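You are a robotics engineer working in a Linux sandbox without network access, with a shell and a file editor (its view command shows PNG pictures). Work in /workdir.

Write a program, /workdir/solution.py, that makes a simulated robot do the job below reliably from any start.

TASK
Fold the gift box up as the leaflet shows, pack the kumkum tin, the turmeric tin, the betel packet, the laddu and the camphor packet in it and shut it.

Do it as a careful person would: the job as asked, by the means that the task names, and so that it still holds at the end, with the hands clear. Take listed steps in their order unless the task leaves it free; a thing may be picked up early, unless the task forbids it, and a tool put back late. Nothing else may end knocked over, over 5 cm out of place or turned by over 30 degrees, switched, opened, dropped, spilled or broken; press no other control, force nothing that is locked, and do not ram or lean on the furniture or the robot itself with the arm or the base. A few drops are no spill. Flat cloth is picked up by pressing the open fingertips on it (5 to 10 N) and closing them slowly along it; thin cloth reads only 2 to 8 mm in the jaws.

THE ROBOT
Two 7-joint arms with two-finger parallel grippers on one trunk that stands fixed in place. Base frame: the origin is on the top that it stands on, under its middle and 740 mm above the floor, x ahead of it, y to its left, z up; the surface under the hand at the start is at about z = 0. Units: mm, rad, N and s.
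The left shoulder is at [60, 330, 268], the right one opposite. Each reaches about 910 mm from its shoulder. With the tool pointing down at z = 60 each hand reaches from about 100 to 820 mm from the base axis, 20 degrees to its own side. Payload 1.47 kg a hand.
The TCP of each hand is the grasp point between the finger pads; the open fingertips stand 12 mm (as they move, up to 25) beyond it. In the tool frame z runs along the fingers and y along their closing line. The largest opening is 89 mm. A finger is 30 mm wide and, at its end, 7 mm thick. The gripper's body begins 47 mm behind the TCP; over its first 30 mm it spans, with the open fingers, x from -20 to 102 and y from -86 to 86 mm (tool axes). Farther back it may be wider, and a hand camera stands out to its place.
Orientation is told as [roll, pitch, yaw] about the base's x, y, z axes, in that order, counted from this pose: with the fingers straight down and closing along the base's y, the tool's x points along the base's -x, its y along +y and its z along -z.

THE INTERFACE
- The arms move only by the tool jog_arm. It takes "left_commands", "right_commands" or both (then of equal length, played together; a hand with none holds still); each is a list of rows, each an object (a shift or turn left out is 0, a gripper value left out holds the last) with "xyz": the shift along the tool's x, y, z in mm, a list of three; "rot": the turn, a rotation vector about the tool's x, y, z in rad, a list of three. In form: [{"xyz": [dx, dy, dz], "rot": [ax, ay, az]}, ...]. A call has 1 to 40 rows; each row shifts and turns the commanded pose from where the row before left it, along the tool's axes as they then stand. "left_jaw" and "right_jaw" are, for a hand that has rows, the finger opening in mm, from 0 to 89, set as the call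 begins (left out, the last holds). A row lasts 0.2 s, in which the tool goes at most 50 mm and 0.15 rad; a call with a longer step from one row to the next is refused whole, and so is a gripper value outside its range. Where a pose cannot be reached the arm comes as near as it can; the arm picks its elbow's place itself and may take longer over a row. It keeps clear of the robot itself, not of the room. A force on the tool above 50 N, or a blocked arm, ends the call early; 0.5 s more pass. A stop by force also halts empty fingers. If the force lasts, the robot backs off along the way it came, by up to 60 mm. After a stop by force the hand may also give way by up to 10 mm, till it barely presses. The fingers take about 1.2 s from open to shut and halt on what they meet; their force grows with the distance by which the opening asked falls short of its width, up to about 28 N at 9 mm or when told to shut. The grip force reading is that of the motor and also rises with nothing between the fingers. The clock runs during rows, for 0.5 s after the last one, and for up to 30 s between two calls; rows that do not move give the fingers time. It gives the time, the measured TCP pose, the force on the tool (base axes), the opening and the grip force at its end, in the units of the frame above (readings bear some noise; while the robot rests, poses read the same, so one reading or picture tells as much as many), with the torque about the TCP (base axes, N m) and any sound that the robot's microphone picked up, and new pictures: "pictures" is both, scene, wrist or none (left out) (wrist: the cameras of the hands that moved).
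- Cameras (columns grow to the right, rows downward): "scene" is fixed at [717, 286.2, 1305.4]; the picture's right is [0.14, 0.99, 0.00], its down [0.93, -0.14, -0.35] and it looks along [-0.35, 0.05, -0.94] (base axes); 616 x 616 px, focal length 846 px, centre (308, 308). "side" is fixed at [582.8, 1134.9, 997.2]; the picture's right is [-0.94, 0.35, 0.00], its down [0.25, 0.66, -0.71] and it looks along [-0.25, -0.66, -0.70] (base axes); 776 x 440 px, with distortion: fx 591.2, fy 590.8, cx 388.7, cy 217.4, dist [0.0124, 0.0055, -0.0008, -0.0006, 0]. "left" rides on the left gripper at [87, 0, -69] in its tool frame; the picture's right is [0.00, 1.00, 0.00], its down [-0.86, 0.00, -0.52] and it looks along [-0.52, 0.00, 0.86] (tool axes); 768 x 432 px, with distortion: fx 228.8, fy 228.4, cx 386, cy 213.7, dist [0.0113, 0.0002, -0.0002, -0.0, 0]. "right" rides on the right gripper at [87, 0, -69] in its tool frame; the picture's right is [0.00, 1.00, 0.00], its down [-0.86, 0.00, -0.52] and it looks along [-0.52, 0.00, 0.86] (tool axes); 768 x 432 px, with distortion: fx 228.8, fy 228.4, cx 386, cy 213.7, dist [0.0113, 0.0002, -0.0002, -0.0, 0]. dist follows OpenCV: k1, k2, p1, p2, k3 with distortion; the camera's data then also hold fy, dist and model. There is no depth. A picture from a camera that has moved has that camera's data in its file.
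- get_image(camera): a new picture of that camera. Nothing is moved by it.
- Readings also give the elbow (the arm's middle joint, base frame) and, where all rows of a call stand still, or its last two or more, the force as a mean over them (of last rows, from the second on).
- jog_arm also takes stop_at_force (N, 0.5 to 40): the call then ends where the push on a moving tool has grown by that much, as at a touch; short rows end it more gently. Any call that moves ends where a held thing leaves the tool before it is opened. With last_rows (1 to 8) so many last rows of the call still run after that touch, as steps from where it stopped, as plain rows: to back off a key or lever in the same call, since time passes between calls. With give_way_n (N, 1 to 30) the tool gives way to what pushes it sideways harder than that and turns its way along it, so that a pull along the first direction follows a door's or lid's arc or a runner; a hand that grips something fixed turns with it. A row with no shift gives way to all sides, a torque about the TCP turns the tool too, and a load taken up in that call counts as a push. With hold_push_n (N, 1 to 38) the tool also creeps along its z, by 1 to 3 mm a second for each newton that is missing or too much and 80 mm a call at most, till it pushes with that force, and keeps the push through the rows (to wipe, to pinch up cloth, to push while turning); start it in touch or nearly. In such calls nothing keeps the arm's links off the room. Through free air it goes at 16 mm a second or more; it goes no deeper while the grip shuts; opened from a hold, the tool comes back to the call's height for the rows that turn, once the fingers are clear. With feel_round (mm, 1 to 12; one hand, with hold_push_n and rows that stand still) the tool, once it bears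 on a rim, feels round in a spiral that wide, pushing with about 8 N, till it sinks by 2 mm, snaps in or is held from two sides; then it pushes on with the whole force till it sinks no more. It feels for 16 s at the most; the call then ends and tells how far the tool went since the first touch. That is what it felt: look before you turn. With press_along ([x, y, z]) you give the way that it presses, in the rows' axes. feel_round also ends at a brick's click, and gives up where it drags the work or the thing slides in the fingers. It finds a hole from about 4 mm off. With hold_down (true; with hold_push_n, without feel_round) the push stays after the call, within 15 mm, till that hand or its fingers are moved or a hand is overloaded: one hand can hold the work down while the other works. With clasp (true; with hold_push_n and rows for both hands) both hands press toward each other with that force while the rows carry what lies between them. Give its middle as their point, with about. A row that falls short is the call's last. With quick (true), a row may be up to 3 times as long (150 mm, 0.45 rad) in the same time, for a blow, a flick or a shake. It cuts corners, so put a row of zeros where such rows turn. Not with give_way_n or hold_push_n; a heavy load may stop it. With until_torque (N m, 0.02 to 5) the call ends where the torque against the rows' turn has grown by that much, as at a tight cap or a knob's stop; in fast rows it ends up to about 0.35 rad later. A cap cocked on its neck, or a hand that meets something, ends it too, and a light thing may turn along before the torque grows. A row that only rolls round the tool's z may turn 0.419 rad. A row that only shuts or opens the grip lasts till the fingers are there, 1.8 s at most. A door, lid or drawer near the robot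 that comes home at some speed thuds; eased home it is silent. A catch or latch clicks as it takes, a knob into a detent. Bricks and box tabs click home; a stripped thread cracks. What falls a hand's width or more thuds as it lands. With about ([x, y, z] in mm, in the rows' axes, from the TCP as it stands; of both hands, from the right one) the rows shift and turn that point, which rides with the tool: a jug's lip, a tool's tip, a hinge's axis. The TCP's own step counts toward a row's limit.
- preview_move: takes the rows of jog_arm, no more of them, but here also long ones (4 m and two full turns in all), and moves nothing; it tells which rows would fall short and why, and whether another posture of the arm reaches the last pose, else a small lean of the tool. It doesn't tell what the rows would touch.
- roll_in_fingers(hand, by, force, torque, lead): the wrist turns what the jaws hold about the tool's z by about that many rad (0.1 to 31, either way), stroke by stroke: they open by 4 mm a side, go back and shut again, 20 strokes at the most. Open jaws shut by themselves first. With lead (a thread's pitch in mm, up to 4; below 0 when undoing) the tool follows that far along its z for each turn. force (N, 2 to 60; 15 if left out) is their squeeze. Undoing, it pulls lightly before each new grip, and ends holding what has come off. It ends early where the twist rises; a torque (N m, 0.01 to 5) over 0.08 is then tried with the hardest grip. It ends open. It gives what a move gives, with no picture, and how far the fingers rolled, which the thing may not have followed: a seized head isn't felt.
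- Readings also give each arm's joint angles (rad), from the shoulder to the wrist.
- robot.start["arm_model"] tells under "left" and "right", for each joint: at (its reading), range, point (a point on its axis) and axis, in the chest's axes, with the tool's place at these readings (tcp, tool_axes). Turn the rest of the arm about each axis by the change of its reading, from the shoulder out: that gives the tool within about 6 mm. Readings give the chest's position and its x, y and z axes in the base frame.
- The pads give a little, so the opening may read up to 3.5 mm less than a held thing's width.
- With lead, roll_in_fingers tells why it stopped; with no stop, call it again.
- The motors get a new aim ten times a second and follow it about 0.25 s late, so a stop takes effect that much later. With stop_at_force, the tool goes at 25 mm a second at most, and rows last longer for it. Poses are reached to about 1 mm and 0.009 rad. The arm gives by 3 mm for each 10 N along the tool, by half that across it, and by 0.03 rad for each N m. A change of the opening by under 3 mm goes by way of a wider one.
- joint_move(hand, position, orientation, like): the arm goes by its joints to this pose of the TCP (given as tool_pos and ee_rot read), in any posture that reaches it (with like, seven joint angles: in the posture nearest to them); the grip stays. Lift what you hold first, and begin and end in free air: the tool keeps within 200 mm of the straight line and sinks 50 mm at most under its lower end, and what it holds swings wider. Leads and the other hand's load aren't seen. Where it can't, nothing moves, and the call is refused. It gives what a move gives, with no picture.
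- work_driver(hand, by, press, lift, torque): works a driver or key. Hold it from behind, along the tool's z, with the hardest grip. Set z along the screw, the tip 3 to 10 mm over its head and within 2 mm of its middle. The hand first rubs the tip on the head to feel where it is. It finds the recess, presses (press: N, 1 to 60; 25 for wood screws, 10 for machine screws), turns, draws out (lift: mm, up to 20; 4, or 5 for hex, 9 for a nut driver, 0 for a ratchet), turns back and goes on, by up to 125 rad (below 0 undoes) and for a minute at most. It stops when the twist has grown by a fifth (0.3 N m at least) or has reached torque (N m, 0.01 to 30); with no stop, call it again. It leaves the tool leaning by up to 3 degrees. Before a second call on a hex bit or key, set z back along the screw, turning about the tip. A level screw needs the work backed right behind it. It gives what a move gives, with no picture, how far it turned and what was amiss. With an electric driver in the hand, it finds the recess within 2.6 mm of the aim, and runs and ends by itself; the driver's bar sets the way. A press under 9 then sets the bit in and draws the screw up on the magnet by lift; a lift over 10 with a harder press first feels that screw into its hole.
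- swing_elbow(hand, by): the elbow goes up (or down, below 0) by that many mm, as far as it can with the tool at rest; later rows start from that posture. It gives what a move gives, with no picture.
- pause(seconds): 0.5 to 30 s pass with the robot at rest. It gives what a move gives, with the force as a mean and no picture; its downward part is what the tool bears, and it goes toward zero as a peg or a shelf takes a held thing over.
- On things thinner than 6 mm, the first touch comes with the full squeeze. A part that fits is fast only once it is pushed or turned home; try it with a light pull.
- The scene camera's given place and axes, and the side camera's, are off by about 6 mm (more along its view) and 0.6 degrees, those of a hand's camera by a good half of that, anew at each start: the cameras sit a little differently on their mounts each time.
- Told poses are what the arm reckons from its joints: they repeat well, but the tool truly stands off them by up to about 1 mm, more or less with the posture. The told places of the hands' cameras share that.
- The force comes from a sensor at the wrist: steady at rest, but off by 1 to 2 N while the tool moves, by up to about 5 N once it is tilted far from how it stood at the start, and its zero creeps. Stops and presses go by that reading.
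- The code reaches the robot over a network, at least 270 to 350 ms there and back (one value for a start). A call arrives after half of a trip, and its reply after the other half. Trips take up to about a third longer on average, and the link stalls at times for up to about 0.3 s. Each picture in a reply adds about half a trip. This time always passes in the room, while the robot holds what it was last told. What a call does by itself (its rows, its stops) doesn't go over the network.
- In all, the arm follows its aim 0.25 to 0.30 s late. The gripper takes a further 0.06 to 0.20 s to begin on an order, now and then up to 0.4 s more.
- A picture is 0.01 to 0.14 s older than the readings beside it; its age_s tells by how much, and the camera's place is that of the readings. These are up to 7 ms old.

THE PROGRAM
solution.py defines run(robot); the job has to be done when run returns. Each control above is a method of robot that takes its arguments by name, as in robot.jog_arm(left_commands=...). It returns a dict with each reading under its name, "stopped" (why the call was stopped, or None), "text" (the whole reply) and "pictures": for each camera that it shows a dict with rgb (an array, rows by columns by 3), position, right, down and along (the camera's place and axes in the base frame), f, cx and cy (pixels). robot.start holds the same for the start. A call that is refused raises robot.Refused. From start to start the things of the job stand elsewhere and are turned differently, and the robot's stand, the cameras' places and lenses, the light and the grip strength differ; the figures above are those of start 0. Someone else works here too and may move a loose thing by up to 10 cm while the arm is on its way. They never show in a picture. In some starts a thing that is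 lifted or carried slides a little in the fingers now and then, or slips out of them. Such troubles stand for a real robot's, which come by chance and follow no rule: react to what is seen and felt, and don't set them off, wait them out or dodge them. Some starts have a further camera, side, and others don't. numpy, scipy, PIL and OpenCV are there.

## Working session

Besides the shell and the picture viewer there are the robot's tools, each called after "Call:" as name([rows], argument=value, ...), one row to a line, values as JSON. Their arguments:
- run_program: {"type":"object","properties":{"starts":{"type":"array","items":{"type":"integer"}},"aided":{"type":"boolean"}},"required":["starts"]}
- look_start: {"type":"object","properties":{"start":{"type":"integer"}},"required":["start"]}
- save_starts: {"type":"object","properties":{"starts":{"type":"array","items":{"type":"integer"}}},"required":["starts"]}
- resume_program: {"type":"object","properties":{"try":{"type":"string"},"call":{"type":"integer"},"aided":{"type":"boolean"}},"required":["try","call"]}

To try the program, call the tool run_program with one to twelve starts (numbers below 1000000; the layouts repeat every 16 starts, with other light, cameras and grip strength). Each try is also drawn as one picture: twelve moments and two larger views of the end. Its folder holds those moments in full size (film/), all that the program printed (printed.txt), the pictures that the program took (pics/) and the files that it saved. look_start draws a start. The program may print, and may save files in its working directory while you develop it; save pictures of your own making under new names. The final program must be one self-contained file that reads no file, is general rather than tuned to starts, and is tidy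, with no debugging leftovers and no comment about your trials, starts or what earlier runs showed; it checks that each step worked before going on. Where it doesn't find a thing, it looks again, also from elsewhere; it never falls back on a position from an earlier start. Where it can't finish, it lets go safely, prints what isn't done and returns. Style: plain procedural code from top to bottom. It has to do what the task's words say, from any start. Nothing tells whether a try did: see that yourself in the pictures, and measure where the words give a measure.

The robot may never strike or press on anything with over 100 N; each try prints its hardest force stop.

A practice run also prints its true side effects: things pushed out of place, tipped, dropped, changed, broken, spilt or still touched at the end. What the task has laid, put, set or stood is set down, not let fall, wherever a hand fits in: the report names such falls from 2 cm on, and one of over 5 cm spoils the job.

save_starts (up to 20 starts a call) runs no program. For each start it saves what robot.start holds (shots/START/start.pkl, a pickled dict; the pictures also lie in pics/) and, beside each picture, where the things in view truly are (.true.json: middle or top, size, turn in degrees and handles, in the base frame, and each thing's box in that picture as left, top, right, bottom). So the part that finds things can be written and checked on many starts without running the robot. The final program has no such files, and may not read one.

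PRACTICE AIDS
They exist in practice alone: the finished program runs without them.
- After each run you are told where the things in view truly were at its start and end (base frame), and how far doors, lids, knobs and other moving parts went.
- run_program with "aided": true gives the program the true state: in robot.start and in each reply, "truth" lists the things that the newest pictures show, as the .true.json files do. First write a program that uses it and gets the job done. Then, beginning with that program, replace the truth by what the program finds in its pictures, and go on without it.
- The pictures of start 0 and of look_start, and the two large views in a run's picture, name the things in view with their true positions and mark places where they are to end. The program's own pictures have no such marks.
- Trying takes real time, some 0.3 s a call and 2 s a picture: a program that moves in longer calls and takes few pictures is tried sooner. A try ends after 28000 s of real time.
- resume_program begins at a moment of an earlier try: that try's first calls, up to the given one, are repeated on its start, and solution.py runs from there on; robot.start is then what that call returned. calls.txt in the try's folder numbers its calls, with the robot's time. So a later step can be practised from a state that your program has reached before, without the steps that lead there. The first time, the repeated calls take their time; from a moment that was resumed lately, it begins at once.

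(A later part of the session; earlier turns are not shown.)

```bash
cd /workdir; cat src/h_walls.py src/j_shut.py src/z_run.py
```

```text
# ---------------------------------------------------------------- the front wall

FRONT_REACH = 109  # from the front hinge to the free edge of the inner wall
FRONT_DOUBT = {"front": range(0, 91, 6), "top": range(0, 91, 15), "inner": range(0, 91, 15)}


def tip_forward_path(s):
    return [turn(X, angle, (0, -WALL_Y, 0)) @ on_side(s, -38, 1, 0, 14) for angle in np.linspace(0, 50, 8)]


def tip_forward_ways():
    return [way(hand, tip_forward_path(s)[::7], rests=[(-60, -140), (60, -140)], lifts=(-140, 140, -171, END_Y), s=s)
            for hand in HANDS for s in BOTH]


def tip_forward(choice):
    """Tips the box over its front hinge, so that the front panels are left standing off the table."""
    hand, path = choice.hand, tip_forward_path(choice.s)
    pinch_side(hand, choice.s, -38, 1, z=14)
    work(hand, path[1:], rest=10, holding=True)
    work(hand, path[-2::-1])
    let_go(hand)
    job.folds["front"] = 24
    look(hand, doubt={"front": range(0, 41, 4)})
    if job.folds["front"] < 16:
        raise Stuck("the front wall lies flat again")


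def over_wall(x, z):
    return aim((x, -WALL_Y + 5, z), (0, 1))


def front_ways():
    ways = []
    for s in BOTH:
        x = 60 * s
        roller = [on_front(x, s, 125, 22, 0), on_front(x, s, 7, 100, 0), on_front(x, s, -24, 20, 0, 12), on_front(x, s, -16, 56, 44, -42)]
        prop = aim((-35 * s, 35, CARD), (0, 1), 44)
        ways += [way(hand, [*roller, on_front(x, s, z=8)], [prop] * 4 + [over_wall(-66 * s, 57)], lifts=(-100, 100, -171, 0), s=s, prop=prop)
                 for hand in HANDS]
    return ways


def roll_front(hand, s):
    """With one closed hand, raises the front wall and rolls its top and the inner wall over into the box."""
    def corner(out, z, lean=0, flank=7):
        return on_front(60 * s, s, out, z, 0, lean, flank)

    def at_edge(angle):
        below = 24 - 12 * (angle - 24) / 66
        return corner(FRONT_REACH * cos(angle) + 1.5 * sin(angle), 1.5 + FRONT_REACH * sin(angle) - below)

    def over_top(angle):
        return corner(-7 * (angle - 90) / 90 + 39 * cos(angle) + 1.5 * sin(angle), 52.5 + 42.5 * sin(angle) - 1.5 * cos(angle))

    start = np.clip(job.folds["front"], 19, 60)
    outside = shift(-20 * Y) @ at_edge(start)
    work(hand, [raised(outside, 110)], jaw=0)
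    work(hand, [outside], pace=20)
    work(hand, [at_edge(start)], pace=2, stop_at_force=2)
    work(hand, [at_edge(angle) for angle in np.linspace(start + 5, 90, 13)] + [over_top(angle) for angle in range(100, 171, 10)])
    work(hand, [corner(-6 - 36 * cos(angle), 55 - 36 * sin(angle), 0.27 * max(angle - 30, 0), -7) for angle in range(0, 76, 15)], pace=6)
    work(hand, [corner(-35, 30), corner(-40, 125)], pace=20)
    job.folds.update(front=49, top=50, inner=30)


def squeeze_front(hand, s):
    """Gathers the sprung front wall and inner wall between the fingers and presses them together."""
    def outer_pad(out, z, opening, lean=0):
        return on_front(60 * s, s, out, z, opening, lean, -opening / 2)

    work(hand, [raised(outer_pad(44, 0, 80), 125)], jaw=80)
    work(hand, [outer_pad(44, 29, 80)])
    work(hand, [outer_pad(51 * cos(angle) + 1.5, 29 + 51 * (sin(angle) - sin(51)), 80) for angle in np.linspace(51, 90, 7)], pace=8)
    work(hand, [outer_pad(0, 41, 80, lean) for lean in range(-7, -43, -7)], rest=1)
    for opening in (62, 44):
        work(hand, [outer_pad(0, 42, opening, -42)], jaw=opening, rest=1)
    if reading(hand, "grip_width") > 50:
        raise Stuck("the inner wall is not bent far enough")
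    upright = ((0, 42, -34), (1, 42, -27), (1.5, 42, -20), (3, 38, -17), (4, 34, -14), (7, 31, -9), (11, 29, -4), (17, 25, 0))
    work(hand, [outer_pad(out, z, 44, lean) for out, z, lean in upright], pace=4, rest=1)
    work(hand, [outer_pad(5, 22, 26)], jaw=26, pace=3, rest=1)
    work(hand, [outer_pad(3, 9, 26)], pace=4, rest=1)
    work(hand, [outer_pad(1.5, 8, 12)], jaw=0, pace=4, rest=30)
    if reading(hand, "grip_width") > 11:
        jog(hand, [], rest=30)
    if not 6 < reading(hand, "grip_width") < 12:
        raise Stuck("the inner wall does not lie against the front wall")


def click_front(hand, s):
    """Presses the wall top down till both tabs have clicked home: first beside the hand that holds the wall, then with that hand."""
    prop = OTHER[hand]
    work(prop, [raised(aim_in_box(prop), 80)])
    work(prop, [over_wall(-66 * s, 80)], jaw=0, rest=2)
    press_down(prop, over_wall(-66 * s, 57), 26)
    for opening in (4, 7.2):  # as the pinch eases, the inner wall slides down
        jog(hand, [], jaw=opening, rest=3)
    work(hand, [on_front(60 * s, s, -5, 8, 26)], jaw=26, rest=2)
    rise(hand)
    rise(prop)
    for x in (55 * s, 0, -55 * s):
        if job.clicks < 2:
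            make_room(hand, [placed(job.spot) @ on_front(x, s)])
            work(hand, [raised(on_front(x, s), 75)], jaw=0, rest=3)
            press_down(hand, on_front(x, s, -5, 57, 0), 24)
            rise(hand)
    if job.clicks < 2:
        raise Stuck("the tabs did not click")


def fold_front(choice):
    """One hand pins the floor down while the other folds the double front wall."""
    hand, prop, s = choice.hand, OTHER[choice.hand], choice.s
    travel(hand, placed(job.spot) @ choice.keys[hand][0])
    travel(prop, placed(job.spot) @ choice.prop, jaw=44)
    press_down(prop, choice.prop, 28)
    look(hand)
    if job.folds["top"] + job.folds["inner"] < 60:
        roll_front(hand, s)
        look(hand)
    squeeze_front(hand, s)
    job.folds.update(front=90, top=72, inner=107)
    click_front(hand, s)
    settle({"front": 90, "top": 72, "inner": 107, ("ear", 1, -1): 90, ("ear", -1, -1): 90})
    look(hand)


# ---------------------------------------------------------------- the back wall, the lid's wings and its flap

LID_REACH, FLAP_REACH = FLAP_Y - WALL_Y, END_Y - WALL_Y  # from the back hinge to the flap's hinge and to its edge
LID_DOUBT = {"back": range(10, 71, 5), "flap": (0, 30, 58, 80), **{("wing", s): (0, 45, 97) for s in BOTH}}


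def tip_back_path(s):
    return [turn(-X, angle, (0, WALL_Y, 0)) @ on_front(50 * s, s) for angle in np.linspace(0, 55, 8)]


def tip_back_ways():
    return [way(hand, tip_back_path(s)[::7], rests=[(-60, 200), (60, 200)], lifts=(-140, 140, -WALL_Y, END_Y), s=s)
            for hand in HANDS for s in BOTH]


def tip_back(choice):
    """Tips the tray over its back hinge, so that the lid is left standing off the table."""
    hand, path = choice.hand, tip_back_path(choice.s)
    pinch_front(hand, 50 * choice.s, choice.s)
    work(hand, path[1:], rest=5, holding=True)
    work(hand, path[-2::-1])
    let_go(hand)
    job.folds["back"] = 15
    look(hand, doubt={"back": range(0, 31, 3)})
    if job.folds["back"] < 9:
        raise Stuck("the back wall lies flat again")


def on_flap(s, depth=55):
    """The grip on the upright lid, so deep below the flap's edge."""
    return aim((58 * s, WALL_Y, FLAP_REACH + 1.5 - depth), (s, 0), CARD)


def on_wing(s, sideways, out, ahead, z=122):
    """A closed hand beside wing s of the upright lid, its camera to the side or to the front."""
    point = (s * (WING_X + out), WALL_Y - ahead, z)
    return aim(point, (s, 0), 0, 34.4, (0, -1)) if sideways else aim(point, (0, -1), 0, 19, (0.28 * s, -0.17))


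def wing_path(s, sideways, angles):
    across, along = (15, 6) if sideways else (7, 15)
    radii = np.interp(angles, (0, 60, 90, 125), (31, 33, 26, 33))
    return [on_wing(s, sideways, radius * cos(angle) + 1.5 * sin(angle) + across,
                    radius * sin(angle) - 1.5 * cos(angle) + along * np.interp(angle, (70, 110), (-1, 1)))
            for angle, radius in zip(angles, radii)]


def flap_path(s, moves):
    """The flap, held near its hinge, as the lid is laid back to each angle and the hand leans forward."""
    hinge = np.array([0, WALL_Y, LID_REACH + 1.5])
    return [shift(LID_REACH * np.array([0, cos(angle), sin(angle) - 1])) @ turn(X, lean, hinge) @ on_flap(s, 33) for angle, lean in moves]


def lid_ways():
    ways = []
    for s in BOTH:
        tray, lifter = on_front(-50 * s, -s), [aim((58 * s, y, z), (s, 0)) for y, z in ((280, 25), (240, 100), (10, 190))]
        for first, second in lattice((0, 1), (0, 1)):
            pairs = [(tray, pose) for pose in lifter] + [(pose, on_flap(s)) for pose in wing_path(-s, first, (0, 170))]
            pairs += [(on_flap(-s, -50), on_flap(s))] + [(on_flap(-s), pose) for pose in wing_path(s, second, (0, 170))]
            pairs += [(flap_path(-s, [(22, 48)])[0], on_front(50 * s, s))]
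            ways += [way(hand, *zip(*pairs), lifts=(-140, 140, 0, END_Y), s=s, sideways=(first, second)) for hand in HANDS]
    return ways


def raise_lid(hand, s):
    """Catches the flap's edge with one finger, swings the back wall and lid upright, and takes hold of the lid."""
    def at_edge(angle, below, gap=0):
        return aim((58 * s, WALL_Y + FLAP_REACH * cos(angle) + gap - 25, 1.5 + FLAP_REACH * sin(angle) - below), (s, 0), 50)

    start = np.clip(job.folds["back"], 12, 45)
    travel(hand, placed(job.spot) @ at_edge(start, 30, 12), jaw=50)
    work(hand, [at_edge(start, 30, 12)], pace=30)
    work(hand, [at_edge(angle, np.interp(angle, (start, 60), (30, 20)), -1) for angle in np.linspace(start, 98, 16)], rest=3)
    job.folds.update(back=90)
    work(hand, [at_edge(90, 22), at_edge(90, 52)])
    pinch(hand, [on_flap(s)], "the lid")


def fold_wing(hand, s, sideways):
    """Sweeps a wing of the upright lid round to the front and well past square."""
    behind = shift((2 * s, 26 if sideways else 16, 0)) @ wing_path(s, sideways, [0])[0]
    travel(hand, placed(job.spot) @ behind, jaw=0)
    work(hand, [behind])
    work(hand, wing_path(s, sideways, [*np.linspace(0, 90, 7), *np.linspace(100, 170, 6)]), rest=16)
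    work(hand, [*wing_path(s, sideways, [120]), on_wing(s, sideways, 35, 45), on_wing(s, sideways, 40, 70, 250)])
    job.folds["wing", s] = 97


def fold_lid(choice):
    """Raises the back wall and, with one hand always holding the lid, folds its wings and flap in."""
    first, second, s = choice.hand, OTHER[choice.hand], choice.s
    pinch_front(first, -50 * s, -s)
    raise_lid(second, s)
    jog(first, [], jaw=36, rest=2)
    fold_wing(first, -s, choice.sideways[0])
    travel(first, placed(job.spot) @ on_flap(-s), jaw=36)
    work(first, [on_flap(-s)])
    pinch(first, [], "the lid")
    let_go(second, 30)
    fold_wing(second, s, choice.sideways[1])
    travel(second, placed(job.spot) @ on_front(50 * s, s, 8), jaw=50)
    pinch_front(second, 50 * s, s, 8, 50)
    jog(first, [], jaw=14, rest=2)
    work(first, [on_flap(-s, 33)])
    pinch(first, [], "the flap")
    work(first, flap_path(-s, [*np.linspace((90, 0), (25, 15), 8), *np.linspace((25, 15), (22, 48), 5)]), rest=7, holding=True)
    work(first, flap_path(-s, np.linspace((22, 48), (45, 15), 6)))
    jog(first, [], jaw=30, rest=2)
    jog(first, [job.aims[first] @ shift(-60 * Z)])
    job.folds.update(back=37, lid=8, flap=58)
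    rise(first)
    let_go(second, 36)
    look(first, second, doubt=LID_DOUBT)
    if min(job.folds["wing", side] for side in BOTH) < 75 or job.folds["flap"] < 35:
        raise Stuck("the lid's wings and flap did not stay in")
    settle({("wing", side): 93 for side in BOTH})


# ---------------------------------------------------------------- shutting the lid

SHUT_DOUBT = {"back": range(30, 91, 5), "lid": range(0, 91, 5)}


def from_behind(y, z, lean=20):
    """A closed hand whose front edge is at (y, z), leaning back."""
    return aim((0, y, z), (0, 1), 0, lean, (0, 1), -15)


def from_ahead(y, z, lean=0):
    """A closed hand whose back edge is at (y, z), leaning forward."""
    return aim((0, y, z), (0, -1), 0, lean, (0, -1), -15)


def behind_lid(angle, gap=0):
    return from_behind(WALL_Y + LID_REACH * cos(angle) + 2 + gap - 22 * sin(20), 1.5 + LID_REACH * sin(angle) - 22 * cos(20))


def over_lid(angle, reach=52):
    """On the lid, so far from its hinge, when it is open by this angle."""
    return from_behind(WALL_Y - reach * cos(angle) + 1.5 * sin(angle), 52.5 + reach * sin(angle) + 1.5 * cos(angle), min(20, angle - 8))


def shut_ways():
    backstop = from_ahead(-66, 40, 22)
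    return [way(hand, [behind_lid(42, 20), behind_lid(70), over_lid(82), over_lid(27), over_lid(15)],
                [backstop] * 4 + [from_ahead(-50, 58)], lifts=(-100, 100, 0, FLAP_Y)) for hand in HANDS]


def shut_lid(choice):
    """One hand brings the lid over and down; the other keeps the tray from sliding, then tucks the flap in."""
    hand, helper = choice.hand, OTHER[choice.hand]
    hinge = carried(panel_poses(job.folds)["lid"], [(0, FLAP_Y, CARD / 2)])[0]
    start = np.clip(np.degrees(np.arctan2(hinge[2], hinge[1] - WALL_Y)) - 2, 25, 65)
    travel(hand, placed(job.spot) @ behind_lid(start, 20), jaw=0)
    work(hand, [behind_lid(start, 20)])
    travel(helper, placed(job.spot) @ from_ahead(-74, 40, 22), jaw=0)
    work(helper, [from_ahead(-74, 40, 22), from_ahead(-66, 40, 22)], pace=30)
    work(hand, [behind_lid(angle) for angle in np.linspace(start, 70, 6)])
    work(hand, [from_behind(WALL_Y + reach * cos(angle) + 1.5, 1.5 + reach * sin(angle)) for angle, reach in np.linspace((72, 146), (92, 110), 6)])
    work(hand, [over_lid(angle, reach) for angle, reach in np.linspace((82, 57), (62, 54), 4)])
    work(hand, [over_lid(angle) for angle in np.linspace(58, 27, 10)])
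    work(helper, [from_ahead(-88, 48, 15), from_ahead(-92, 80)])
    work(helper, [from_ahead(-39 - 42 * cos(angle) - 1.5 * sin(angle), 98 - 42 * sin(angle)) for angle in (29, 36, 43, 50, 58, 66, 72, 77)], pace=4)
    work(hand, [over_lid(angle) for angle in (25, 21, 18, 15)], rest=1)
    work(helper, [from_ahead(-75, 62), from_ahead(-90, 140)])
    work(hand, [over_lid(angle) for angle in (10, 5, 0, -4)], pace=3, rest=5)
    job.folds.update(back=90, lid=90, flap=90)
    rise(hand)
    look(helper, doubt={"lid": range(30, 91, 5)})
    if job.folds["lid"] < 80:
        raise Stuck("the lid did not stay shut")
    settle({"back": 90, "lid": 90, "flap": 90})


# ---------------------------------------------------------------- the job

MOST_SETBACKS = 6


def next_step():
    """By what has been seen: the step that is due, its ways, the ways of the steps to come, and the hinges it turns."""
    folds = job.folds
    flat = [s for s in BOTH if folds["side", s] < HALF_UP]
    low = [s for s in BOTH if s not in flat and ("side", s) not in job.settled]
    ears = [name for name in HINGES if name[0] == "ear" and name not in job.settled]
    if low:
        return crease_side, crease_ways(low), [lift_ways([s]) for s in flat] + [front_ways()], SIDE_DOUBT
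    if flat:
        return lift_side, lift_ways(flat), [crease_ways([s]) for s in flat] + [front_ways()] * (len(flat) == 1), SIDE_DOUBT
    if ears:
        return fold_ear, ear_ways(ears), [ear_ways([ear]) for ear in ears] + [front_ways()], dict.fromkeys(ears, (0, 30, 83))
    if folds["front"] < 16:
        return tip_forward, tip_forward_ways(), [front_ways()], {"front": range(0, 41, 4)}
    if "front" not in job.settled:
        return fold_front, front_ways(), [], FRONT_DOUBT
    if folds["back"] < 9:
        return tip_back, tip_back_ways(), [lid_ways()], {"back": range(0, 31, 3)}
    if ("wing", 1) not in job.settled:
        return fold_lid, lid_ways(), [shut_ways()], LID_DOUBT
    if waiting := [gift for gift in GIFTS if gift not in job.packed]:
        if waiting[0] not in job.gifts:
            seek(waiting[0])
        ways = [pack_ways(gift) for gift in waiting if gift in job.gifts]
        return pack_gift, ways[0], ways[1:] + [shut_ways()], {}
    return shut_lid, shut_ways(), [], SHUT_DOUBT


def free_hands():
    """Opens what the hands hold and lifts them; where the arm cannot go straight up, it goes up and outward."""
    for hand in HANDS:
        job.aims[hand], width = measured(hand), reading(hand, "grip_width")
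        try:
            let_go(hand, width + 25 if width > 0.5 else 0)
        except Stuck:
            radius, bearing, *_, roll = polar(hand, job.aims[hand])
            upright = unpolar(hand, (np.clip(radius, 280, 550), bearing, HAND_LENGTH, 0, 0, np.clip(roll, -150, 150)))
            jog(hand, [raised(upright, travel_height())])


def do_steps():
    """Does one step after another. After a failure it frees the hands, looks how things stand and goes on from there."""
    while "lid" not in job.settled:
        action, ways, later, doubt = next_step()
        try:
            action(prepare(ways, later))
        except Stuck as trouble:
            job.setbacks.append(job.way and job.way.name)
            if len(job.setbacks) > MOST_SETBACKS:
                raise
            print(f"Trying again, as {trouble}.")
            free_hands()
            look(*HANDS, doubt=doubt)


def run(robot):
    job.robot, job.readings = robot, dict(robot.start)
    job.aims = {hand: measured(hand) for hand in HANDS}
    job.mounts, job.mount_weight, job.untried_cameras = np.zeros(len(MOUNT_SPREAD)), np.diag(MOUNT_SPREAD ** -2.0), set(HANDS)
    job.spot, job.folds, job.settled = None, dict.fromkeys(HINGES, 0.0), {}
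    job.gifts, job.packed, job.way, job.setbacks, job.clicks = {}, [], None, [], 0
    try:
        survey()
        do_steps()
    except Stuck as trouble:
        print(f"Not done: {trouble}.")
        free_hands()
```

```bash
cd /workdir; cat src/i_pack.py; cat dev2/build.sh; cat dev2/log.py; cat dev2/go.py; ls dev2 runs | head -150; cat dev2/vis.py
```

```text
# ---------------------------------------------------------------- packing the gifts

SEEN = 0.5  # the score from which a gift counts as seen
GRIP_HEIGHT, OVER_WALLS = 4, 70  # of the fingertips: above a gift's foot, and above the table while carrying


def spot_gift(pictures, gift, near, reach):
    """Notes where the pictures show a gift, and tells whether they do."""
    spot, score = find_gift(pictures, gift, near, reach)
    job.gifts.pop(gift, None)
    if score > SEEN:
        job.gifts[gift] = spot
    return score > SEEN


def seek(gift):
    """Looks for the gifts from above the board, then from other places, till this one is seen."""
    board, box = job.board[:3, 3], placed(job.spot)[:3, 3]
    for hand, part in [(hand, part) for part in (0, 1, 0.5) for hand in sorted(HANDS, key=lambda hand: np.linalg.norm(BASE[hand] - board))]:
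        offset = board + part * (box - board) - BASE[hand]
        views = np.array([unpolar(hand, (np.clip(np.linalg.norm(offset) - short, 250, 600), heading(offset), 260 + HAND_LENGTH, 0, 0, roll))
                          for short in (0, 80, 160, 240) for roll in (0, 60, -60, 120, -120)])
        view = views[np.minimum(leeway(hand, views), ROOMY).argmax()]
        if leeway(hand, view) < ENOUGH:
            continue
        make_room(hand, [view])
        travel(hand, view)
        pictures = [take("scene"), take(hand)]
        spot, score = find_board(pictures)
        if score > 1.2:
            note_board(spot)
        for other in GIFTS:
            if other not in job.packed:
                spot_gift(pictures, other, (board + box) / 2, np.linalg.norm(board - box) / 2 + 250)
        if gift in job.gifts:
            return
    raise Stuck(f"the {gift} cannot be found")


def finger_room(poses, opening, gift):
    """The gap that a hand keeps from the box and the other gifts as it comes down to each pose."""
    points = [box_rims(np.array([*job.spot, *(job.folds[name] for name in HINGES)]))[0]]
    points += [carried(gift_poses(spot[None])[0], gift_outline(other) + 18 * Z) for other, spot in job.gifts.items() if other != gift]
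    points = np.concatenate(points)
    points = points[(points[:, 2] > 10) & (np.linalg.norm(points[:, :2] - job.gifts[gift][:2], axis=1) < 200)]
    fingers = [(x, s * (opening / 2 + 4 + max(-z, 0) / 2), z) for x in (-10, 0, 10) for s in BOTH for z in (16, 4, -8, -20)]
    balls, radii = np.concatenate([fingers, HAND_BALLS[1:4]]), np.append([5] * len(fingers), RADII[1:4])
    return np.min([(np.linalg.norm(carried(shift(z * Z) @ poses, balls)[:, :, None] - points, axis=-1) - radii[:, None]).min((1, 2), initial=99)
                   for z in (0, 25, 50)], 0)


def best_grip(hand, gift):
    """The best grip that a hand has on a gift: its pose, the gift's measures between and along the fingers, and its leeway."""
    (length, width, _), frame = GIFTS[gift][0], gift_poses(job.gifts[gift][None])[0]
    yaws, leans = lattice(range(0, 360, 90 if "packet" in gift else 15), (0, 10, -10, 20, -20, 30, -30)).T
    spans = np.where(yaws % 180 == 90, width, length)
    poses = np.array([frame @ turn(Z, yaw) @ aim((0, 0, GRIP_HEIGHT + 13 * abs(sin(lean))), (0, 1), span, lean, (0, 1))
                      for yaw, lean, span in zip(yaws, leans, spans)])
    rooms = np.min([leeway(hand, poses), leeway(hand, shift(OVER_WALLS * Z) @ poses), ENOUGH + 2 * finger_room(poses, length + 12, gift)], 0)
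    effort = np.abs(posture(hand, poses)[0][:, 6] - posture(hand, job.aims[hand])[0][6]) / 30
    best = np.argmax(np.minimum(rooms, 25) + np.minimum(rooms, ENOUGH) - 0.8 * np.abs(leans) - (length - spans) - effort)
    return SimpleNamespace(pose=poses[best], span=spans[best], depth=length + width - spans[best], room=rooms[best])


def in_place(gift, facing, span, depth):
    """The hand as it sets a gift into its place in the box, the fingers closing along the box."""
    x, front = GIFTS[gift][2]
    return aim((x, front + depth / 2, CARD + GRIP_HEIGHT), (0, facing), span)


def pack_ways(gift):
    grips = {hand: best_grip(hand, gift) for hand in HANDS}
    best = min(max(grip.room for grip in grips.values()), ENOUGH + 10)
    return [way(hand, [in_place(gift, facing, grip.span, grip.depth)], dislike=2 * max(best - grip.room, 0), gift=gift, facing=facing)
            for hand, grip in grips.items() for facing in BOTH if grip.room > best - 20]


def reach_gift(hand, gift, end):
    """Brings the open hand down round a gift, after a close look at whether it is still there, and gives the grip."""
    grip = best_grip(hand, gift)
    for _ in range(4):
        hover = shift(OVER_WALLS * Z) @ grip.pose
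        make_room(hand, [grip.pose, *sweep(hand, hover, raised(end, OVER_WALLS))])
        travel(hand, hover)
        jog(hand, [hover], jaw=grip.span + 16)
        if not spot_gift([take("scene"), take(hand)], gift, job.gifts[gift], 130):
            raise Stuck(f"the {gift} is no longer there")
        grip = best_grip(hand, gift)
        if grip.room < TOO_TIGHT:
            raise Stuck(f"the {hand} hand cannot get at the {gift}")
        offset, rotation = map(np.linalg.norm, difference(hover, shift(OVER_WALLS * Z) @ grip.pose))
        if offset < 20 and rotation < 0.6:
            jog(hand, [shift(40 * Z) @ grip.pose], jaw=grip.span + 12, pace=20, rest=1)
            if not lower(hand, grip.pose):
                raise Stuck(f"the fingers met something above the {gift}")
            return grip
    raise Stuck(f"the {gift} does not keep still")


def lower(hand, pose, holding=False):
    """Goes down to a pose, stopping at a touch, and tells whether it came near it."""
    if jog(hand, [pose], pace=4, stop_at_force=4, holding=holding)["stopped"]:
        jog(hand, [shift(3 * Z) @ job.aims[hand]], holding=holding)
    return measured(hand)[2, 3] < pose[2, 3] + 11


def take_gently(hand, gift, span):
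    """Shuts the jaws step by step till they hold a gift with the force that it bears."""
    force, opening = GIFTS[gift][1], span + 4 - GIFTS[gift][1] / 2
    while opening > span - 12 - force / 3:
        jog(hand, [], jaw=opening, rest=3)
        lack = force - reading(hand, "gripper_force")
        if lack < force / 4:
            return
        opening -= lack / 3.3
    raise Stuck(f"the {hand} hand missed the {gift}")


def holds(hand):
    return reading(hand, "gripper_force") > 1.5 and reading(hand, "grip_width") > 12


def carry(hand, end):
    """Takes a gift to the place above a pose: just over the walls or, where the lid is in the way, over that."""
    for height in (OVER_WALLS, travel_height()):
        path = passage(hand, raised(end, height), height)[1]
        if not within(placed(job.spot) @ shift(175 * Y), path[:, :3, 3], 200, 125).any():
            break
    jog(hand, path, pace=35, holding=True)


def set_down(hand, pose):
    """Lowers a gift till it stands, and lets go of it."""
    jog(hand, [raised(pose, OVER_WALLS - 8)], pace=20, holding=True)
    if not lower(hand, shift(9 * Z) @ pose, holding=True):
        raise Stuck("something is in the way of a gift")
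    jog(hand, [shift(-2 * Z) @ pose], pace=0.8, stop_at_force=1.5, holding=True)
    if not holds(hand):
        raise Stuck("a gift slipped before it stood")
    jog(hand, [], jaw=reading(hand, "grip_width") + 8, rest=2)
    jog(hand, [shift(30 * Z) @ job.aims[hand]], pace=10)
    rise(hand)


def pack_gift(choice):
    """Takes a gift from where it is and stands it in its place in the box; failing that, back where it was."""
    hand, gift = choice.hand, choice.gift
    grip = reach_gift(hand, gift, placed(job.spot) @ choice.keys[hand][0])
    place = in_place(gift, choice.facing, grip.span, grip.depth)
    del job.gifts[gift]
    take_gently(hand, gift, grip.span)
    try:
        carry(hand, placed(job.spot) @ place)
        if not box_in_place(hand):
            raise Stuck("the box has been moved")
        set_down(hand, placed(job.spot) @ place)
    except Stuck:
        jog(hand, [], rest=2)
        if holds(hand):
            carry(hand, grip.pose)
            set_down(hand, grip.pose)
        raise
    job.packed.append(gift)
    job.gifts[gift] = np.array([*(placed(job.spot) @ place)[:2, 3], job.spot[2] + 90 * (grip.span < grip.depth)])


#!/bin/bash
# build.sh            -> final; build.sh dev [extra.py [state.pkl]] -> with hook
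cd /workdir; cat src/*.py > solution.py
if [ "$1" = dev ]; then cat dev2/hook.py >> solution.py; fi
if [ -n "$3" ]; then python3 -c "import sys;print('STATE =',repr(open(sys.argv[1],'rb').read()))" $3 >> solution.py; fi
if [ -n "$2" ]; then cat $2 >> solution.py; fi
python3 -m py_compile solution.py && wc -l solution.py
import sys,re,glob
f=glob.glob('/workdir/runs/%s/printed.txt'%sys.argv[1])[0]
lo,hi=(int(sys.argv[2]),int(sys.argv[3])) if len(sys.argv)>3 else (0,0)
n=0
for l in open(f):
    l=l.rstrip(); m=re.match(r'\s+(\d+) ',l) or re.match(r'(?:LOOK|STATE|WAY) (\d+)',l)
    if m: n=int(m.group(1))
    l=re.sub(r'\s+',' ',l).replace('[ ','[').replace(' ]',']').replace("'",'')
    call=l.startswith(' ')
    if hi:
        if lo<=n<=hi and not (call and re.search('/swing|/rise',l) and not re.search('stopped|reach',l)): print(re.sub(r'(\d)\.\d?(?=[ \]])',r'\1',l)[:210] if call else l[:230])
    elif not call:
        if l.startswith(('WAY','Try','Not','END','Trace','PLAN')) or 'REFUSED' in l or 'Error' in l: print(re.sub(r'array|\.\d*|[()]','',l)[:130])
    elif re.search('passed its limit|out of reach|heard|held thing',l) and 'prise_side' not in l: print(l[:220])
def main(robot):
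    restore(robot, STATE)
    try: do_steps()
    except Stuck as trouble: print("Not done", trouble)
dev2:
an1.py
an2.py
an3.py
build.sh
draw.py
go.py
hook.py
log.py
mock.py
p1.py
sub.py
t1.py
t3.py
t4.py
vis.py
ways.py
x1.py
x2.py
x3.py
x4.py
x5.py

runs:
002_start9
003_start9
004_start9
005_start9
006_start9
007_start9
008_start9
009_start9
010_start9
011_start9
012_start9
013_start9
014_start9
016_start6
017_start6
018_start6
019_start6
020_start6
021_start6
022_start6
023_start6
024_start6
025_start6
026_start6
027_start6
028_start6
029_start6
030_start6
031_start6
032_start6
033_start6
034_start6
035_start6
036_start6
037_start6
038_start6
039_start6
040_start6
041_start6
042_start6
043_start6
044_start6
045_start6
046_start6
047_start6
048_start6
049_start6
050_start6
051_start6
052_start6
053_start6
054_start6
055_start22
055_start38
055_start54
055_start6
056_start6
057_start6
058_start6
059_start6
060_start6
061_start6
062_start6
063_start6
064_start6
065_start6
066_start6
067_start6
068_start6
069_start6
070_start6
071_start10
071_start19
071_start22
071_start25
071_start26
071_start3
071_start35
071_start38
071_start41
071_start42
071_start6
071_start9
072_start6
073_start6
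074_start6
075_start6
076_start0
077_start9
078_start12
078_start6
078_start9
079_start0
079_start12
079_start6
080_start3
081_start0
082_start0
083_start0
084_start1
084_start9
085_start1
086_start1
087_start1
087_start9
088_start9
089_start9
090_start2
090_start6
090_start9
091_start2
091_start6
091_start9
092_start9
093_start9
094_start0
094_start6
094_start9
095_start1
095_start14
095_start3
095_start5
095_start7
095_start9
import sys,time,pickle,glob
exec(''.join(open(f).read() for f in sorted(glob.glob('/workdir/src/*.py'))))
np.set_printoptions(precision=1,suppress=True,linewidth=220)
def short(n): return n[:2] if isinstance(n, str) else n[0][0] + "".join("+" if v > 0 else "-" for v in n[1:])
def looks(run):
    L=pickle.load(open(glob.glob('/workdir/runs/%s/looks.pkl'%run)[0],'rb'))
    return {l['n']:l for l in L}
def setup(l):
    job.spot,job.folds,job.mounts,job.mount_weight=l['spot'],dict(l['folds']),l['mounts'],l['weight']
    return [prepared(p['name'],dict(p,rgb=cv2.imdecode(p['rgb'],1))) for p in l['pictures']]
def overlay(p,spot,folds,mounts=None,crop=True,H=430):
    im=cv2.resize(p['rgb'][...,::-1].copy(),None,fx=2,fy=2,interpolation=cv2.INTER_CUBIC); Q=[]
    for c in panel_corners(folds):
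        q=project(p,carried(placed(spot),c),mounts)*2+0.5; Q.append(q); cv2.polylines(im,[np.int32(np.clip(q,-9999,9999)*8)],1,(255,0,0),1,cv2.LINE_AA,3)
    if crop:
        Q=np.concatenate(Q); a=np.int32(np.maximum(Q.min(0)-40,0)); b=np.int32(Q.max(0)+40); im=im[a[1]:b[1],a[0]:b[0]]
    return cv2.resize(im,(int(im.shape[1]*H/im.shape[0]),H),interpolation=cv2.INTER_AREA)
def sheet(rows,name='/tmp/o.png'):
    rows=[np.hstack(r) for r in rows]; W=max(r.shape[1] for r in rows)
    cv2.imwrite(name,np.vstack([np.pad(r,((0,0),(0,W-r.shape[1]),(0,0))) for r in rows]))
def err(spot,ts): return np.append((spot[:2]-ts[:2])@placed(ts)[:2,:2],wrap(spot[2]-ts[2]))
```

```bash
cd /workdir; cat dev2/hook.py 2>/dev/null; cat dev2/mock.py; cat dev2/sub.py
```

```text
# ======== development hook
import pickle, time, sys, traceback, os
np.set_printoptions(precision=1, suppress=True, linewidth=220)
DEV = SimpleNamespace(n=0, pic=0, truth={}, seen=set(), looks=[], verbose=True, t=0, watch=None)
TN = {"front": "front wall", "top": "wall top", "inner": "inner wall", "back": "back wall", "lid": "lid", "flap": "lid flap"}
for s_ in BOTH:
    w_ = "right" if s_ > 0 else "left"
    TN["side", s_], TN["wing", s_] = w_ + " side", w_ + " lid wing"
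    for t_ in BOTH:
        TN["ear", s_, t_] = w_ + (" back" if t_ > 0 else " front") + " ear"
def short(n): return n[:2] if isinstance(n, str) else n[0][0] + "".join("+" if v > 0 else "-" for v in n[1:])
def dev_truth(r):
    t = r.get("truth")
    if t:
        for x in (t["things"] if isinstance(t, dict) else t):
            DEV.truth[x["name"]] = x; DEV.seen.add(x["name"])
class Spy:
    def __init__(s, robot): s.r, s.start, s.Refused = robot, robot.start, robot.Refused; dev_truth(robot.start)
    def __getattr__(s, name):
        def call(**k):
            DEV.n += 1
            try: r = getattr(s.r, name)(**k)
            except s.Refused as e:
                print(DEV.n, "REFUSED", name, str(e)[:200]); raise
            dev_truth(r); DEV.t = r.get("time_s", DEV.t)
            if name in ("jog_arm", "joint_move"):
                h = k.get("hand") or ("left" if "left_commands" in k else "right")
                P = shift(r[h + "_tool_pos"]); P[:3, :3] = Rotation.from_euler("xyz", r[h + "_ee_rot"]).as_matrix() @ UPRIGHT
                B = np.linalg.inv(placed(job.spot)) if job.spot is not None else np.eye(4); w = r[h + "_grip_width"]
                extra = [l[:110] for l in r["text"].split("\n") if "heard" in l or "reach" in l or "would" in l]
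                fr = [f.name for f in traceback.extract_stack()[:-1] if f.name not in ("jog", "work", "call", "<module>")][-2:]
                if DEV.watch and name == "jog_arm":
                    for cam in DEV.watch[0]:
                        DEV.n += 1; dev_truth(s.r.get_image(camera=OTHER[h] if cam == "other" else h if cam == "own" else cam))
                    extra.append(" ".join("%s=%.0f" % (short(n), DEV.truth["gift box " + TN[n]]["now"]) for n in DEV.watch[1] if "gift box " + TN[n] in DEV.seen))
                    extra.append(str((B @ [*DEV.truth["gift box"]["centre"], 1])[:3])); DEV.seen = set()
                print(" ", DEV.n, "%.0fs" % DEV.t, h[0], "/".join(fr), "tip", (B @ P @ [0, 0, fingertip(w), 1])[:3], "F", B[:3, :3] @ r[h + "_contact_force"], "w", w, "g", r[h + "_gripper_force"], (r["stopped"] or "")[:60], *extra)
                DEV.last = r
            return r
        return call
_look, _locate, _prepare, _move_box, _run, _map_room, _plan_move = look, locate, prepare, move_box, run, map_room, plan_move
def true_state():
    g = DEV.truth.get("gift box")
    if not g: return None, {}
    return np.array([*g["centre"][:2], g["yaw"]]), {n: DEV.truth["gift box " + v]["now"] for n, v in TN.items() if "gift box " + v in DEV.seen}
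def locate(pictures, doubt):
    t0 = time.process_time(); fit = _locate(pictures, doubt); ts, tf = true_state()
    DEV.looks.append(dict(pictures=[{k: (cv2.imencode(".png", v)[1] if k == "rgb" else v) for k, v in p.items() if k not in ("red", "green", "yellow", "light")} for p in pictures],
                          doubt=doubt, spot=job.spot, folds=dict(job.folds), mounts=job.mounts, weight=job.mount_weight, truth=(ts, tf), n=DEV.n, things=dict(DEV.truth)))
    if fit is not None:
        err = "" if ts is None else "err %s" % np.append((fit.spot[:2] - ts[:2]) @ placed(ts)[:2, :2], wrap(fit.spot[2] - ts[2]))
        print("LOOK", DEV.n, [p["name"][0] for p in pictures], fit.spot, err, "share %.2f hits %d cpu %.1f" % (fit.share, fit.hits, time.process_time() - t0),
              " ".join("%s=%.0f" % (short(n), v) + ("/%.0f" % tf[n] if n in tf else "") for n, v in fit.folds.items() if abs(v) > 3 or abs(tf.get(n, 0)) > 3))
    DEV.seen = set()
    return fit
def plan_move(ways, later, grips, lift):
    t0 = time.process_time(); g, route, room = _plan_move(ways, later, grips, lift)
    print("PLAN lift", lift, "room %.0f cpu %.1f" % (room, time.process_time() - t0), g and (g.hand, g.at, getattr(g, "s", 0), getattr(g, "facing", 0), len(route), route[0], route[-1]))
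    return g, route, room
def prepare(ways, later=()):
    state = {k: v for k, v in vars(job).items() if k not in ("robot", "readings")}
    pickle.dump(state, open("state_%d.pkl" % DEV.n, "wb")); print("STATE", DEV.n, "%.0fs" % DEV.t)
    c = _prepare(ways, later)
    print("WAY", DEV.n, sys._getframe(1).f_locals.get("action", prepare).__name__, "room %.0f" % way_leeway(c, job.spot[None])[0], {k: v for k, v in vars(c).items() if k not in ("keys", "rests", "lifts", "prop", "name")})
    return c
_find_gift = find_gift
def find_gift(pictures, gift, near, reach):
    spot, score = _find_gift(pictures, gift, near, reach); t = DEV.truth.get(gift)
    if not DEV.looks or DEV.looks[-1]["n"] != DEV.n:
        DEV.looks.append(dict(pictures=[{k: (cv2.imencode(".png", v)[1] if k == "rgb" else v) for k, v in p.items() if k not in ("red", "green", "yellow", "light")} for p in pictures],
                              doubt={}, spot=job.spot, folds=dict(job.folds), mounts=job.mounts, weight=job.mount_weight, truth=true_state(), n=DEV.n, things=dict(DEV.truth), board=job.board))
    print("LOOK", DEV.n, gift, spot, "score %.2f" % score, "" if spot is None or not t else "err %s z %.0f" % (np.append(spot[:2] - t["centre"][:2], (spot[2] - t["yaw"] + 90) % 180 - 90), t["centre"][2]))
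    return spot, score
def map_room(*a):
    print("ROOM", *a); _map_room(*a)
def run(robot):
    try: (main if "main" in globals() else _run)(Spy(robot))
    finally:
        if DEV.truth.get("gift box"):
            B = np.linalg.inv(placed(true_state()[0])); print("END gifts", *[(B @ [*DEV.truth[g]["centre"], 1])[:3].round() for g in GIFTS if g in DEV.truth])
        pickle.dump(DEV.looks, open("looks.pkl", "wb")); print("END", DEV.n, "%.0fs" % DEV.t)
def restore(robot, state):
    vars(job).update(pickle.loads(state)); job.robot = robot
    if not hasattr(job, "settled"): job.settled = {n: job.folds[n] for n in HINGES if n not in ("back", "lid", "flap")}
    if not hasattr(job, "gifts"): job.gifts, job.packed = {}, []
    job.readings = dict(robot.start) if "left_tool_pos" in robot.start else robot.pause(seconds=0.5)
import sys,time,pickle,glob,json
exec(''.join(open(f).read() for f in sorted(glob.glob('/workdir/src/*.py'))))
np.set_printoptions(precision=0,suppress=True,linewidth=200)
M=pickle.load(open('/workdir/dev/layouts.pkl','rb'))
log=[]
class Fake:
    class Refused(Exception): pass
    def __init__(s): s.P={h:job.aims[h] for h in HANDS}; s.w={h:89 for h in HANDS}; s.rows=0; s.calls=0
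    def reply(s):
        r=dict(stopped=None,text='')
        for h in HANDS:
            r.update({h+'_tool_pos':s.P[h][:3,3],h+'_ee_rot':Rotation.from_matrix(s.P[h][:3,:3]@UPRIGHT).as_euler('xyz'),h+'_contact_force':np.zeros(3),h+'_grip_width':max(s.w[h],36),h+'_gripper_force':3.1*max(37-s.w[h],0)})
        return r
    def jog_arm(s,**k):
        s.calls+=1
        for h in HANDS:
            s.w[h]=k.get(h+'_jaw',s.w[h])
            for c in k.get(h+'_commands',[]):
                assert np.linalg.norm(c['xyz'])<=50 and np.linalg.norm(c['rot'])<=0.15
                T=shift(c['xyz']); T[:3,:3]=Rotation.from_rotvec(c['rot']).as_matrix(); s.P[h]=s.P[h]@T; s.rows+=1
                m=margins(h,*posture(h,s.P[h]))
                if m.min()<-5: log.append('!%s%s'%(h[0],m))
        return s.reply()
    def joint_move(s,hand,position,orientation,like):
        s.calls+=1; s.P[hand]=shift(position); s.P[hand][:3,:3]=Rotation.from_euler('xyz',orientation).as_matrix()@UPRIGHT; return s.reply()
def take(name): return None
def look(*a,**k): pass
def find_board(p): return None,0
def find_gift(p,gift,near,reach): return G[gift],1
_approach=approach
def approach(c,onward=()):
    if hasattr(c,'gift'): return _approach(c)
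    job.aims[c.hand]=job.robot.P[c.hand]=raised(placed(job.spot)@c.keys[c.hand][0],110); return True
def move_box(g,route,lift):
    log.append('%s(%s%s n%d>%s)'%('CARRY' if lift else 'move',g.hand[0],g.at[:2],len(route),np.array([*route[-1][:2],wrap(route[-1][2])]))); job.spot=route[-1]
    if g.at=='side': job.folds['side',g.s]=max(job.folds['side',g.s],50)
def mk(name,upd,fin):
    def f(c):
        log.append('%s:%s%.0f'%(name,c.hand[0],way_leeway(c,job.spot[None])[0])); (settle if fin else job.folds.update)(upd(c))
        if name=='ear':
            b=placed(job.spot)@turn(Z,c.s*c.t*7,(c.s*SIDE_X,c.t*61,0)); job.spot=np.array([*b[:2,3],heading(b[:3,0])])
    return f
lift_side=mk('lift',lambda c:{('side',c.s):50},0); crease_side=mk('crease',lambda c:{('side',c.s):88},1); fold_ear=mk('ear',lambda c:{('ear',c.s,c.t):83},1)
tip_forward=mk('tipf',lambda c:{'front':24},0); fold_front=mk('FRONT',lambda c:dict(front=90,top=72,inner=107),1); tip_back=mk('tipb',lambda c:{'back':15},0)
fold_lid=mk('LID',lambda c:{'back':37,'flap':58,('wing',1):97,('wing',-1):97},1); shut_lid=mk('SHUT',lambda c:{'lid':90},1)
_pack=pack_gift
def pack_gift(c):
    g=best_grip(c.hand,c.gift); log.append('%s:%s%.0f/%.0f%s'%(c.gift[:3],c.hand[0],way_leeway(c,job.spot[None])[0],g.room,'' if g.pose[2,2]<-.999 else 'L%.0f'%np.degrees(np.arccos(-g.pose[2,2])))); _pack(c)
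def free_hands(): raise Stuck('no room')
for i in map(int,sys.argv[1:]):
    m=M[i]; map_room(m['leaflet'],m['bearing'],m['board'],m['box']); t=time.time(); log=[]; G={}
    for j in (i,i+16):
        for f in glob.glob('/workdir/shots/%d/pics/*.true.json'%j):
            T=json.load(open(f)); T=T['things'] if isinstance(T,dict) else T
            G.update({x['name']:np.array([*x['centre'][:2],x['yaw']]) for x in T if x['name'] in GIFTS})
    job.spot,job.folds=m['box'].copy(),dict.fromkeys(HINGES,0.); job.aims={h:unpolar(h,(300,0,570,0,0,0)) for h in HANDS}
    job.settled,job.setbacks,job.way,job.gifts,job.packed,job.untried_cameras,job.clicks={},[],None,{},[],set(),0
    job.robot=Fake(); job.readings=job.robot.reply()
    try: do_steps()
    except Stuck as e: log.append('STUCK %s'%e)
    print(i,'t%.0f'%(time.time()-t),'calls',job.robot.calls,'rows',job.robot.rows,' '.join(log)[:900],flush=True)
def sub(f,a,b):
    s=open('/workdir/src/'+f).read(); assert s.count(a)==1,(f,a,s.count(a)); open('/workdir/src/'+f,'w').write(s.replace(a,b))
```

```bash
cd /workdir; python3 dev2/log.py 095_start1; python3 dev2/log.py 095_start1 150 210 | cut -c1-190
```

```text
WAY 10 lift_side room 35 {hand: right, dislike: 0, s: -1, y: 0, facing: 1}
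WAY 69 crease_side room 28 {hand: left, dislike: 0, s: -1, facing: -1}
WAY 89 lift_side room 27 {hand: left, dislike: 0, s: 1, y: 0, facing: -1}
 128 240s l lift_side/gather_side tip [134.7 0.3 5.9] F [0.2 0.4 0.1] w 0.0 g 22.5 stopped in row 4 (left hand): the held thing left the tool;
Trying again, as a side sank back
WAY 187 lift_side room 49 {hand: left, dislike: 5, s: 1, y: -25, facing: -1}
Trying again, as the box cannot be made out
Not done: the box cannot be made out
END gifts [481 29 19] [439 101 19] [339 -38 19] [392 33 24] [300 40 19]
END 209 383s
 150 281s l lift_side/prise_side tip [113 -3 7] F [3 1 17] w 77 g 15.3
 151 284s l lift_side/prise_side tip [114 -3 6] F [1 0 2] w 69 g 0 stopped in row 8 (left hand): the held thing left the tool;
 152 288s l lift_side/prise_side tip [110 -0 7] F [-0 0 2] w 70 g 0.1
 153 289s l lift_side/prise_side tip [112 -0 34] F [0 0 0] w 88 g 0.0
LOOK 155 [s, l] [247.8 199.6 49.3] err [0.2 -0.9 -0.7] share 0.73 hits 98 cpu 0.6 s+=10/7 s-=87
 156 292s l lift_side/prise_side tip [120 -2 34] F [0 0 0] w 88 g 0.1
 157 293s l prise_side/press_down tip [112 0 6] F [0 0 0] w 88 g 0.0
 158 295s l press_down/touch_down tip [112 0 2] F [0 0 0] w 88 g 0 stopped in row 5 (left hand): the force on the tool changed
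 159 297s l prise_side/press_down tip [114 -0 0] F [0 6 19] w 89 g 1.5
 160 299s l lift_side/prise_side tip [117 -2 1] F [5 6 22] w 76 g 12.9
 161 303s l lift_side/prise_side tip [113 -3 7] F [3 1 15] w 76 g 13.0
 162 306s l lift_side/prise_side tip [111 -0 5] F [0 0 2] w 69 g 0 stopped in row 10 (left hand): the held thing left the tool;
 163 309s l lift_side/prise_side tip [109 -0 7] F [-1 0 3] w 70 g 1.4
 164 311s l lift_side/prise_side tip [112 -0 35] F [0 0 0] w 88 g 0.1
LOOK 166 [s, l] [241.8 193.7 49.] err [-0.5 -1.5 0.] share 0.77 hits 100 cpu 0.7 s+=11/8 s-=87
 167 314s l lift_side/gather_side tip [120 -0 26] F [0 0 0] w 62 g 0.0
 168 315s l gather_side/press_down tip [126 -0 7] F [0 0 -0] w 62 g 0.1
 169 318s l press_down/touch_down tip [127 -0 2] F [0 0 0] w 62 g 0 stopped in row 7 (left hand): the force on the tool changed
 170 319s l gather_side/press_down tip [126 -0 1] F [-2 2 9] w 64 g 3.4
 171 321s l lift_side/gather_side tip [133 -2 5] F [6 3 17] w 32 g 25.2
 172 324s l lift_side/gather_side tip [139 0 16] F [-0 -0 3] w 13 g 26.4
 173 326s l do_steps/lift_side tip [121 -0 40] F [0 0 5] w 11 g 20.8
 174 330s l do_steps/lift_side tip [116 -0 45] F [0 0 0] w 69 g 0.0
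 175 332s l do_steps/lift_side tip [125 0 117] F [0 0 0] w 69 g 0.0
LOOK 177 [s, l] [238. 189. 48.8] err [-0.7 -0.6 -0.2] share 0.85 hits 147 cpu 0.8 s+=35/33 s-=88/84
Trying again, as a side sank back.
 178 335s l free_hands/let_go tip [131 0 123] F [0 0 0] w 88 g 0.1
 180 338s r free_hands/let_go tip [-195 -314 317] F [0 0 -0] w 88 g 0.0
LOOK 184 [s, l, r] [238.5 189.5 48.8] err [-0.1 -0.7 -0.2] share 0.85 hits 146 cpu 1.2 s+=36/33 s-=87
STATE 184 339s
LOOK 187 [s, l] [239. 189.6 49.1] err [0.4 -1. 0.1] share 0.80 hits 134 cpu 0.7 s+=37/33 s-=87/84
WAY 187 lift_side room 49 {hand: left, dislike: 5.0, s: 1, y: -25, facing: -1}
 188 347s l lift_side/gather_side tip [113 -25 116] F [-0 0 0] w 63 g 0.1
 189 348s l gather_side/press_down tip [127 -24 8] F [0 0 0] w 63 g 0.1
 190 350s l press_down/touch_down tip [127 -25 2] F [0 0 0] w 63 g 0 stopped in row 7 (left hand): the force on the tool changed
 191 352s l gather_side/press_down tip [126 -25 1] F [-2 1 9] w 64 g 3.5
 192 354s l lift_side/gather_side tip [129 -27 5] F [0 4 20] w 35 g 24.5
 193 356s l lift_side/gather_side tip [138 -27 19] F [-3 1 12] w 6 g 10.5
 194 359s l do_steps/lift_side tip [130 -25 14] F [1 0 6] w 3 g 12.4
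 195 362s l do_steps/lift_side tip [126 -26 19] F [1 -0 2] w 70 g 0.0
 196 364s l do_steps/lift_side tip [125 -25 118] F [-0 0 -0] w 70 g 0.0
LOOK 198 [s, l] [245. 198.2 48.7] err [-12. -1.3 0.7] share 0.42 hits 85 cpu 2.8 s+=57/70 s-=100/84 e--=0/-12
Trying again, as the box cannot be made out.
 199 369s l free_hands/let_go tip [125 -24 124] F [0 0 0] w 88 g 0.2
 201 372s r free_hands/let_go tip [-198 -312 317] F [0 0 -0] w 88 g 0.0
LOOK 205 [s, l, r] [245.2 198.3 48.6] err [-11.8 -1.4 0.6] share 0.43 hits 87 cpu 4.5 s+=57/70 s-=100/84
Not done: the box cannot be made out.
 206 380s l free_hands/let_go tip [125 -24 124] F [0 0 0] w 88 g 0.1
 208 382s r free_hands/let_go tip [-198 -312 317] F [-0 0 -0] w 88 g 0.0
END gifts [481. 29. 19.] [439. 101. 19.] [339. -38. 19.] [392. 33. 24.] [300. 40. 19.]
END 209 383s
```

```bash
cd /workdir; python3 dev2/log.py 095_start7 | head -30; grep -n "passed its limit" runs/095_start7/printed.txt | cut -c1-220
```

```text
PLAN lift 0 room 26 cpu 0 right, floor, 0, 0, 3, [133, -65, 266], [163, -50, 266]
Trying again, as the right hand stopped short: stopped in row 5 right hand: the force on the tool passed its limit at 50 N the rea
WAY 26 lift_side room 18 {hand: right, dislike: 0, s: -1, y: 0, facing: 1}
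Trying again, as a side sank back
PLAN lift 0 room 22 cpu 0 right, floor, 0, 0, 2, [141, -71 , 267], [156, -56 , 267]
Trying again, as the right hand stopped short: stopped in row 4 right hand: the force on the tool passed its limit at 50 N the rea
PLAN lift 0 room 23 cpu 0 right, floor, 0, 0, 2, [142, -69, 267], [157, -54, 267]
Trying again, as the right hand stopped short: stopped in row 4 right hand: the force on the tool passed its limit at 50 N the rea
PLAN lift 0 room 24 cpu 0 left, floor, 0, 0, 2, [144, -67, 266], [159, -52, 266]
WAY 131 lift_side room 18 {hand: left, dislike: 0, s: -1, y: 0, facing: 1}
WAY 147 crease_side room 30 {hand: right, dislike: 0, s: -1, facing: 1}
PLAN lift 0 room 23 cpu 2 right, side, -1, 1, 12, [148, -61, 264], [268, -61, 189]
WAY 178 lift_side room 22 {hand: right, dislike: 0, s: 1, y: 0, facing: 1}
WAY 227 crease_side room 57 {hand: right, dislike: 0, s: 1, facing: 1}
WAY 246 fold_ear room 41 {hand: right, dislike: 0, s: -1, t: -1, facing: 1}
WAY 258 fold_ear room 52 {hand: right, dislike: 0, s: 1, t: -1, facing: -1}
WAY 271 fold_ear room 48 {hand: left, dislike: 0, s: 1, t: 1, facing: 1}
WAY 284 fold_ear room 25 {hand: left, dislike: 0, s: -1, t: 1, facing: -1}
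WAY 296 tip_forward room 28 {hand: left, dislike: 0, s: 1}
PLAN lift 0 room 24 cpu 1 right, side, -1, -1, 6, [301, -58 , -175], [226, -73 , -160]
WAY 321 fold_front room 24 {hand: left, dislike: 0, s: -1}
 355 628s l fold_front/click_front tip [-61. -60.1 9.7] F [-2.6 -2.9 -0.1] w 9.5 g 14.9 heard: click, click
WAY 365 tip_back room 94 {hand: right, dislike: 0, s: -1}
PLAN lift 0 room -4 cpu 6 right, front, 0, -1, 5, [229, -69, -158], [274, -24, -173]
PLAN lift 0 room -5 cpu 6 None
WAY 390 fold_lid room -4 {hand: right, dislike: 0, s: -1, sideways: npfloat641, npfloat640}
 401 718s r travel/rise tip [49.9 -60.7 196.6] F [-0.9 0.1 -0.6] w 0.0 g 22.6 right hand out of reach, approached as far as the arm can: row 5 (row 5: the arm would meet the other arm; sho
Trying again, as the right hand stopped short: out of reach
PLAN lift 0 room 23 cpu 8 right, front, 0, -1, 21, [263, 58, -171], [338, -181, -306]
WAY 423 fold_lid room 23 {hand: right, dislike: 0, s: 1, sideways: npfloat641, npfloat640}
17:Trying again, as the right hand stopped short: stopped in row 5 (right hand): the force on the tool passed its limit at 50 N (the readings are from after the stop); the commanded pose is now the measured one.
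82:Trying again, as the right hand stopped short: stopped in row 4 (right hand): the force on the tool passed its limit at 50 N (the readings are from after the stop); the commanded pose is now the measured one.
97:Trying again, as the right hand stopped short: stopped in row 4 (right hand): the force on the tool passed its limit at 50 N (the readings are from after the stop); the commanded pose is now the measured one.
```

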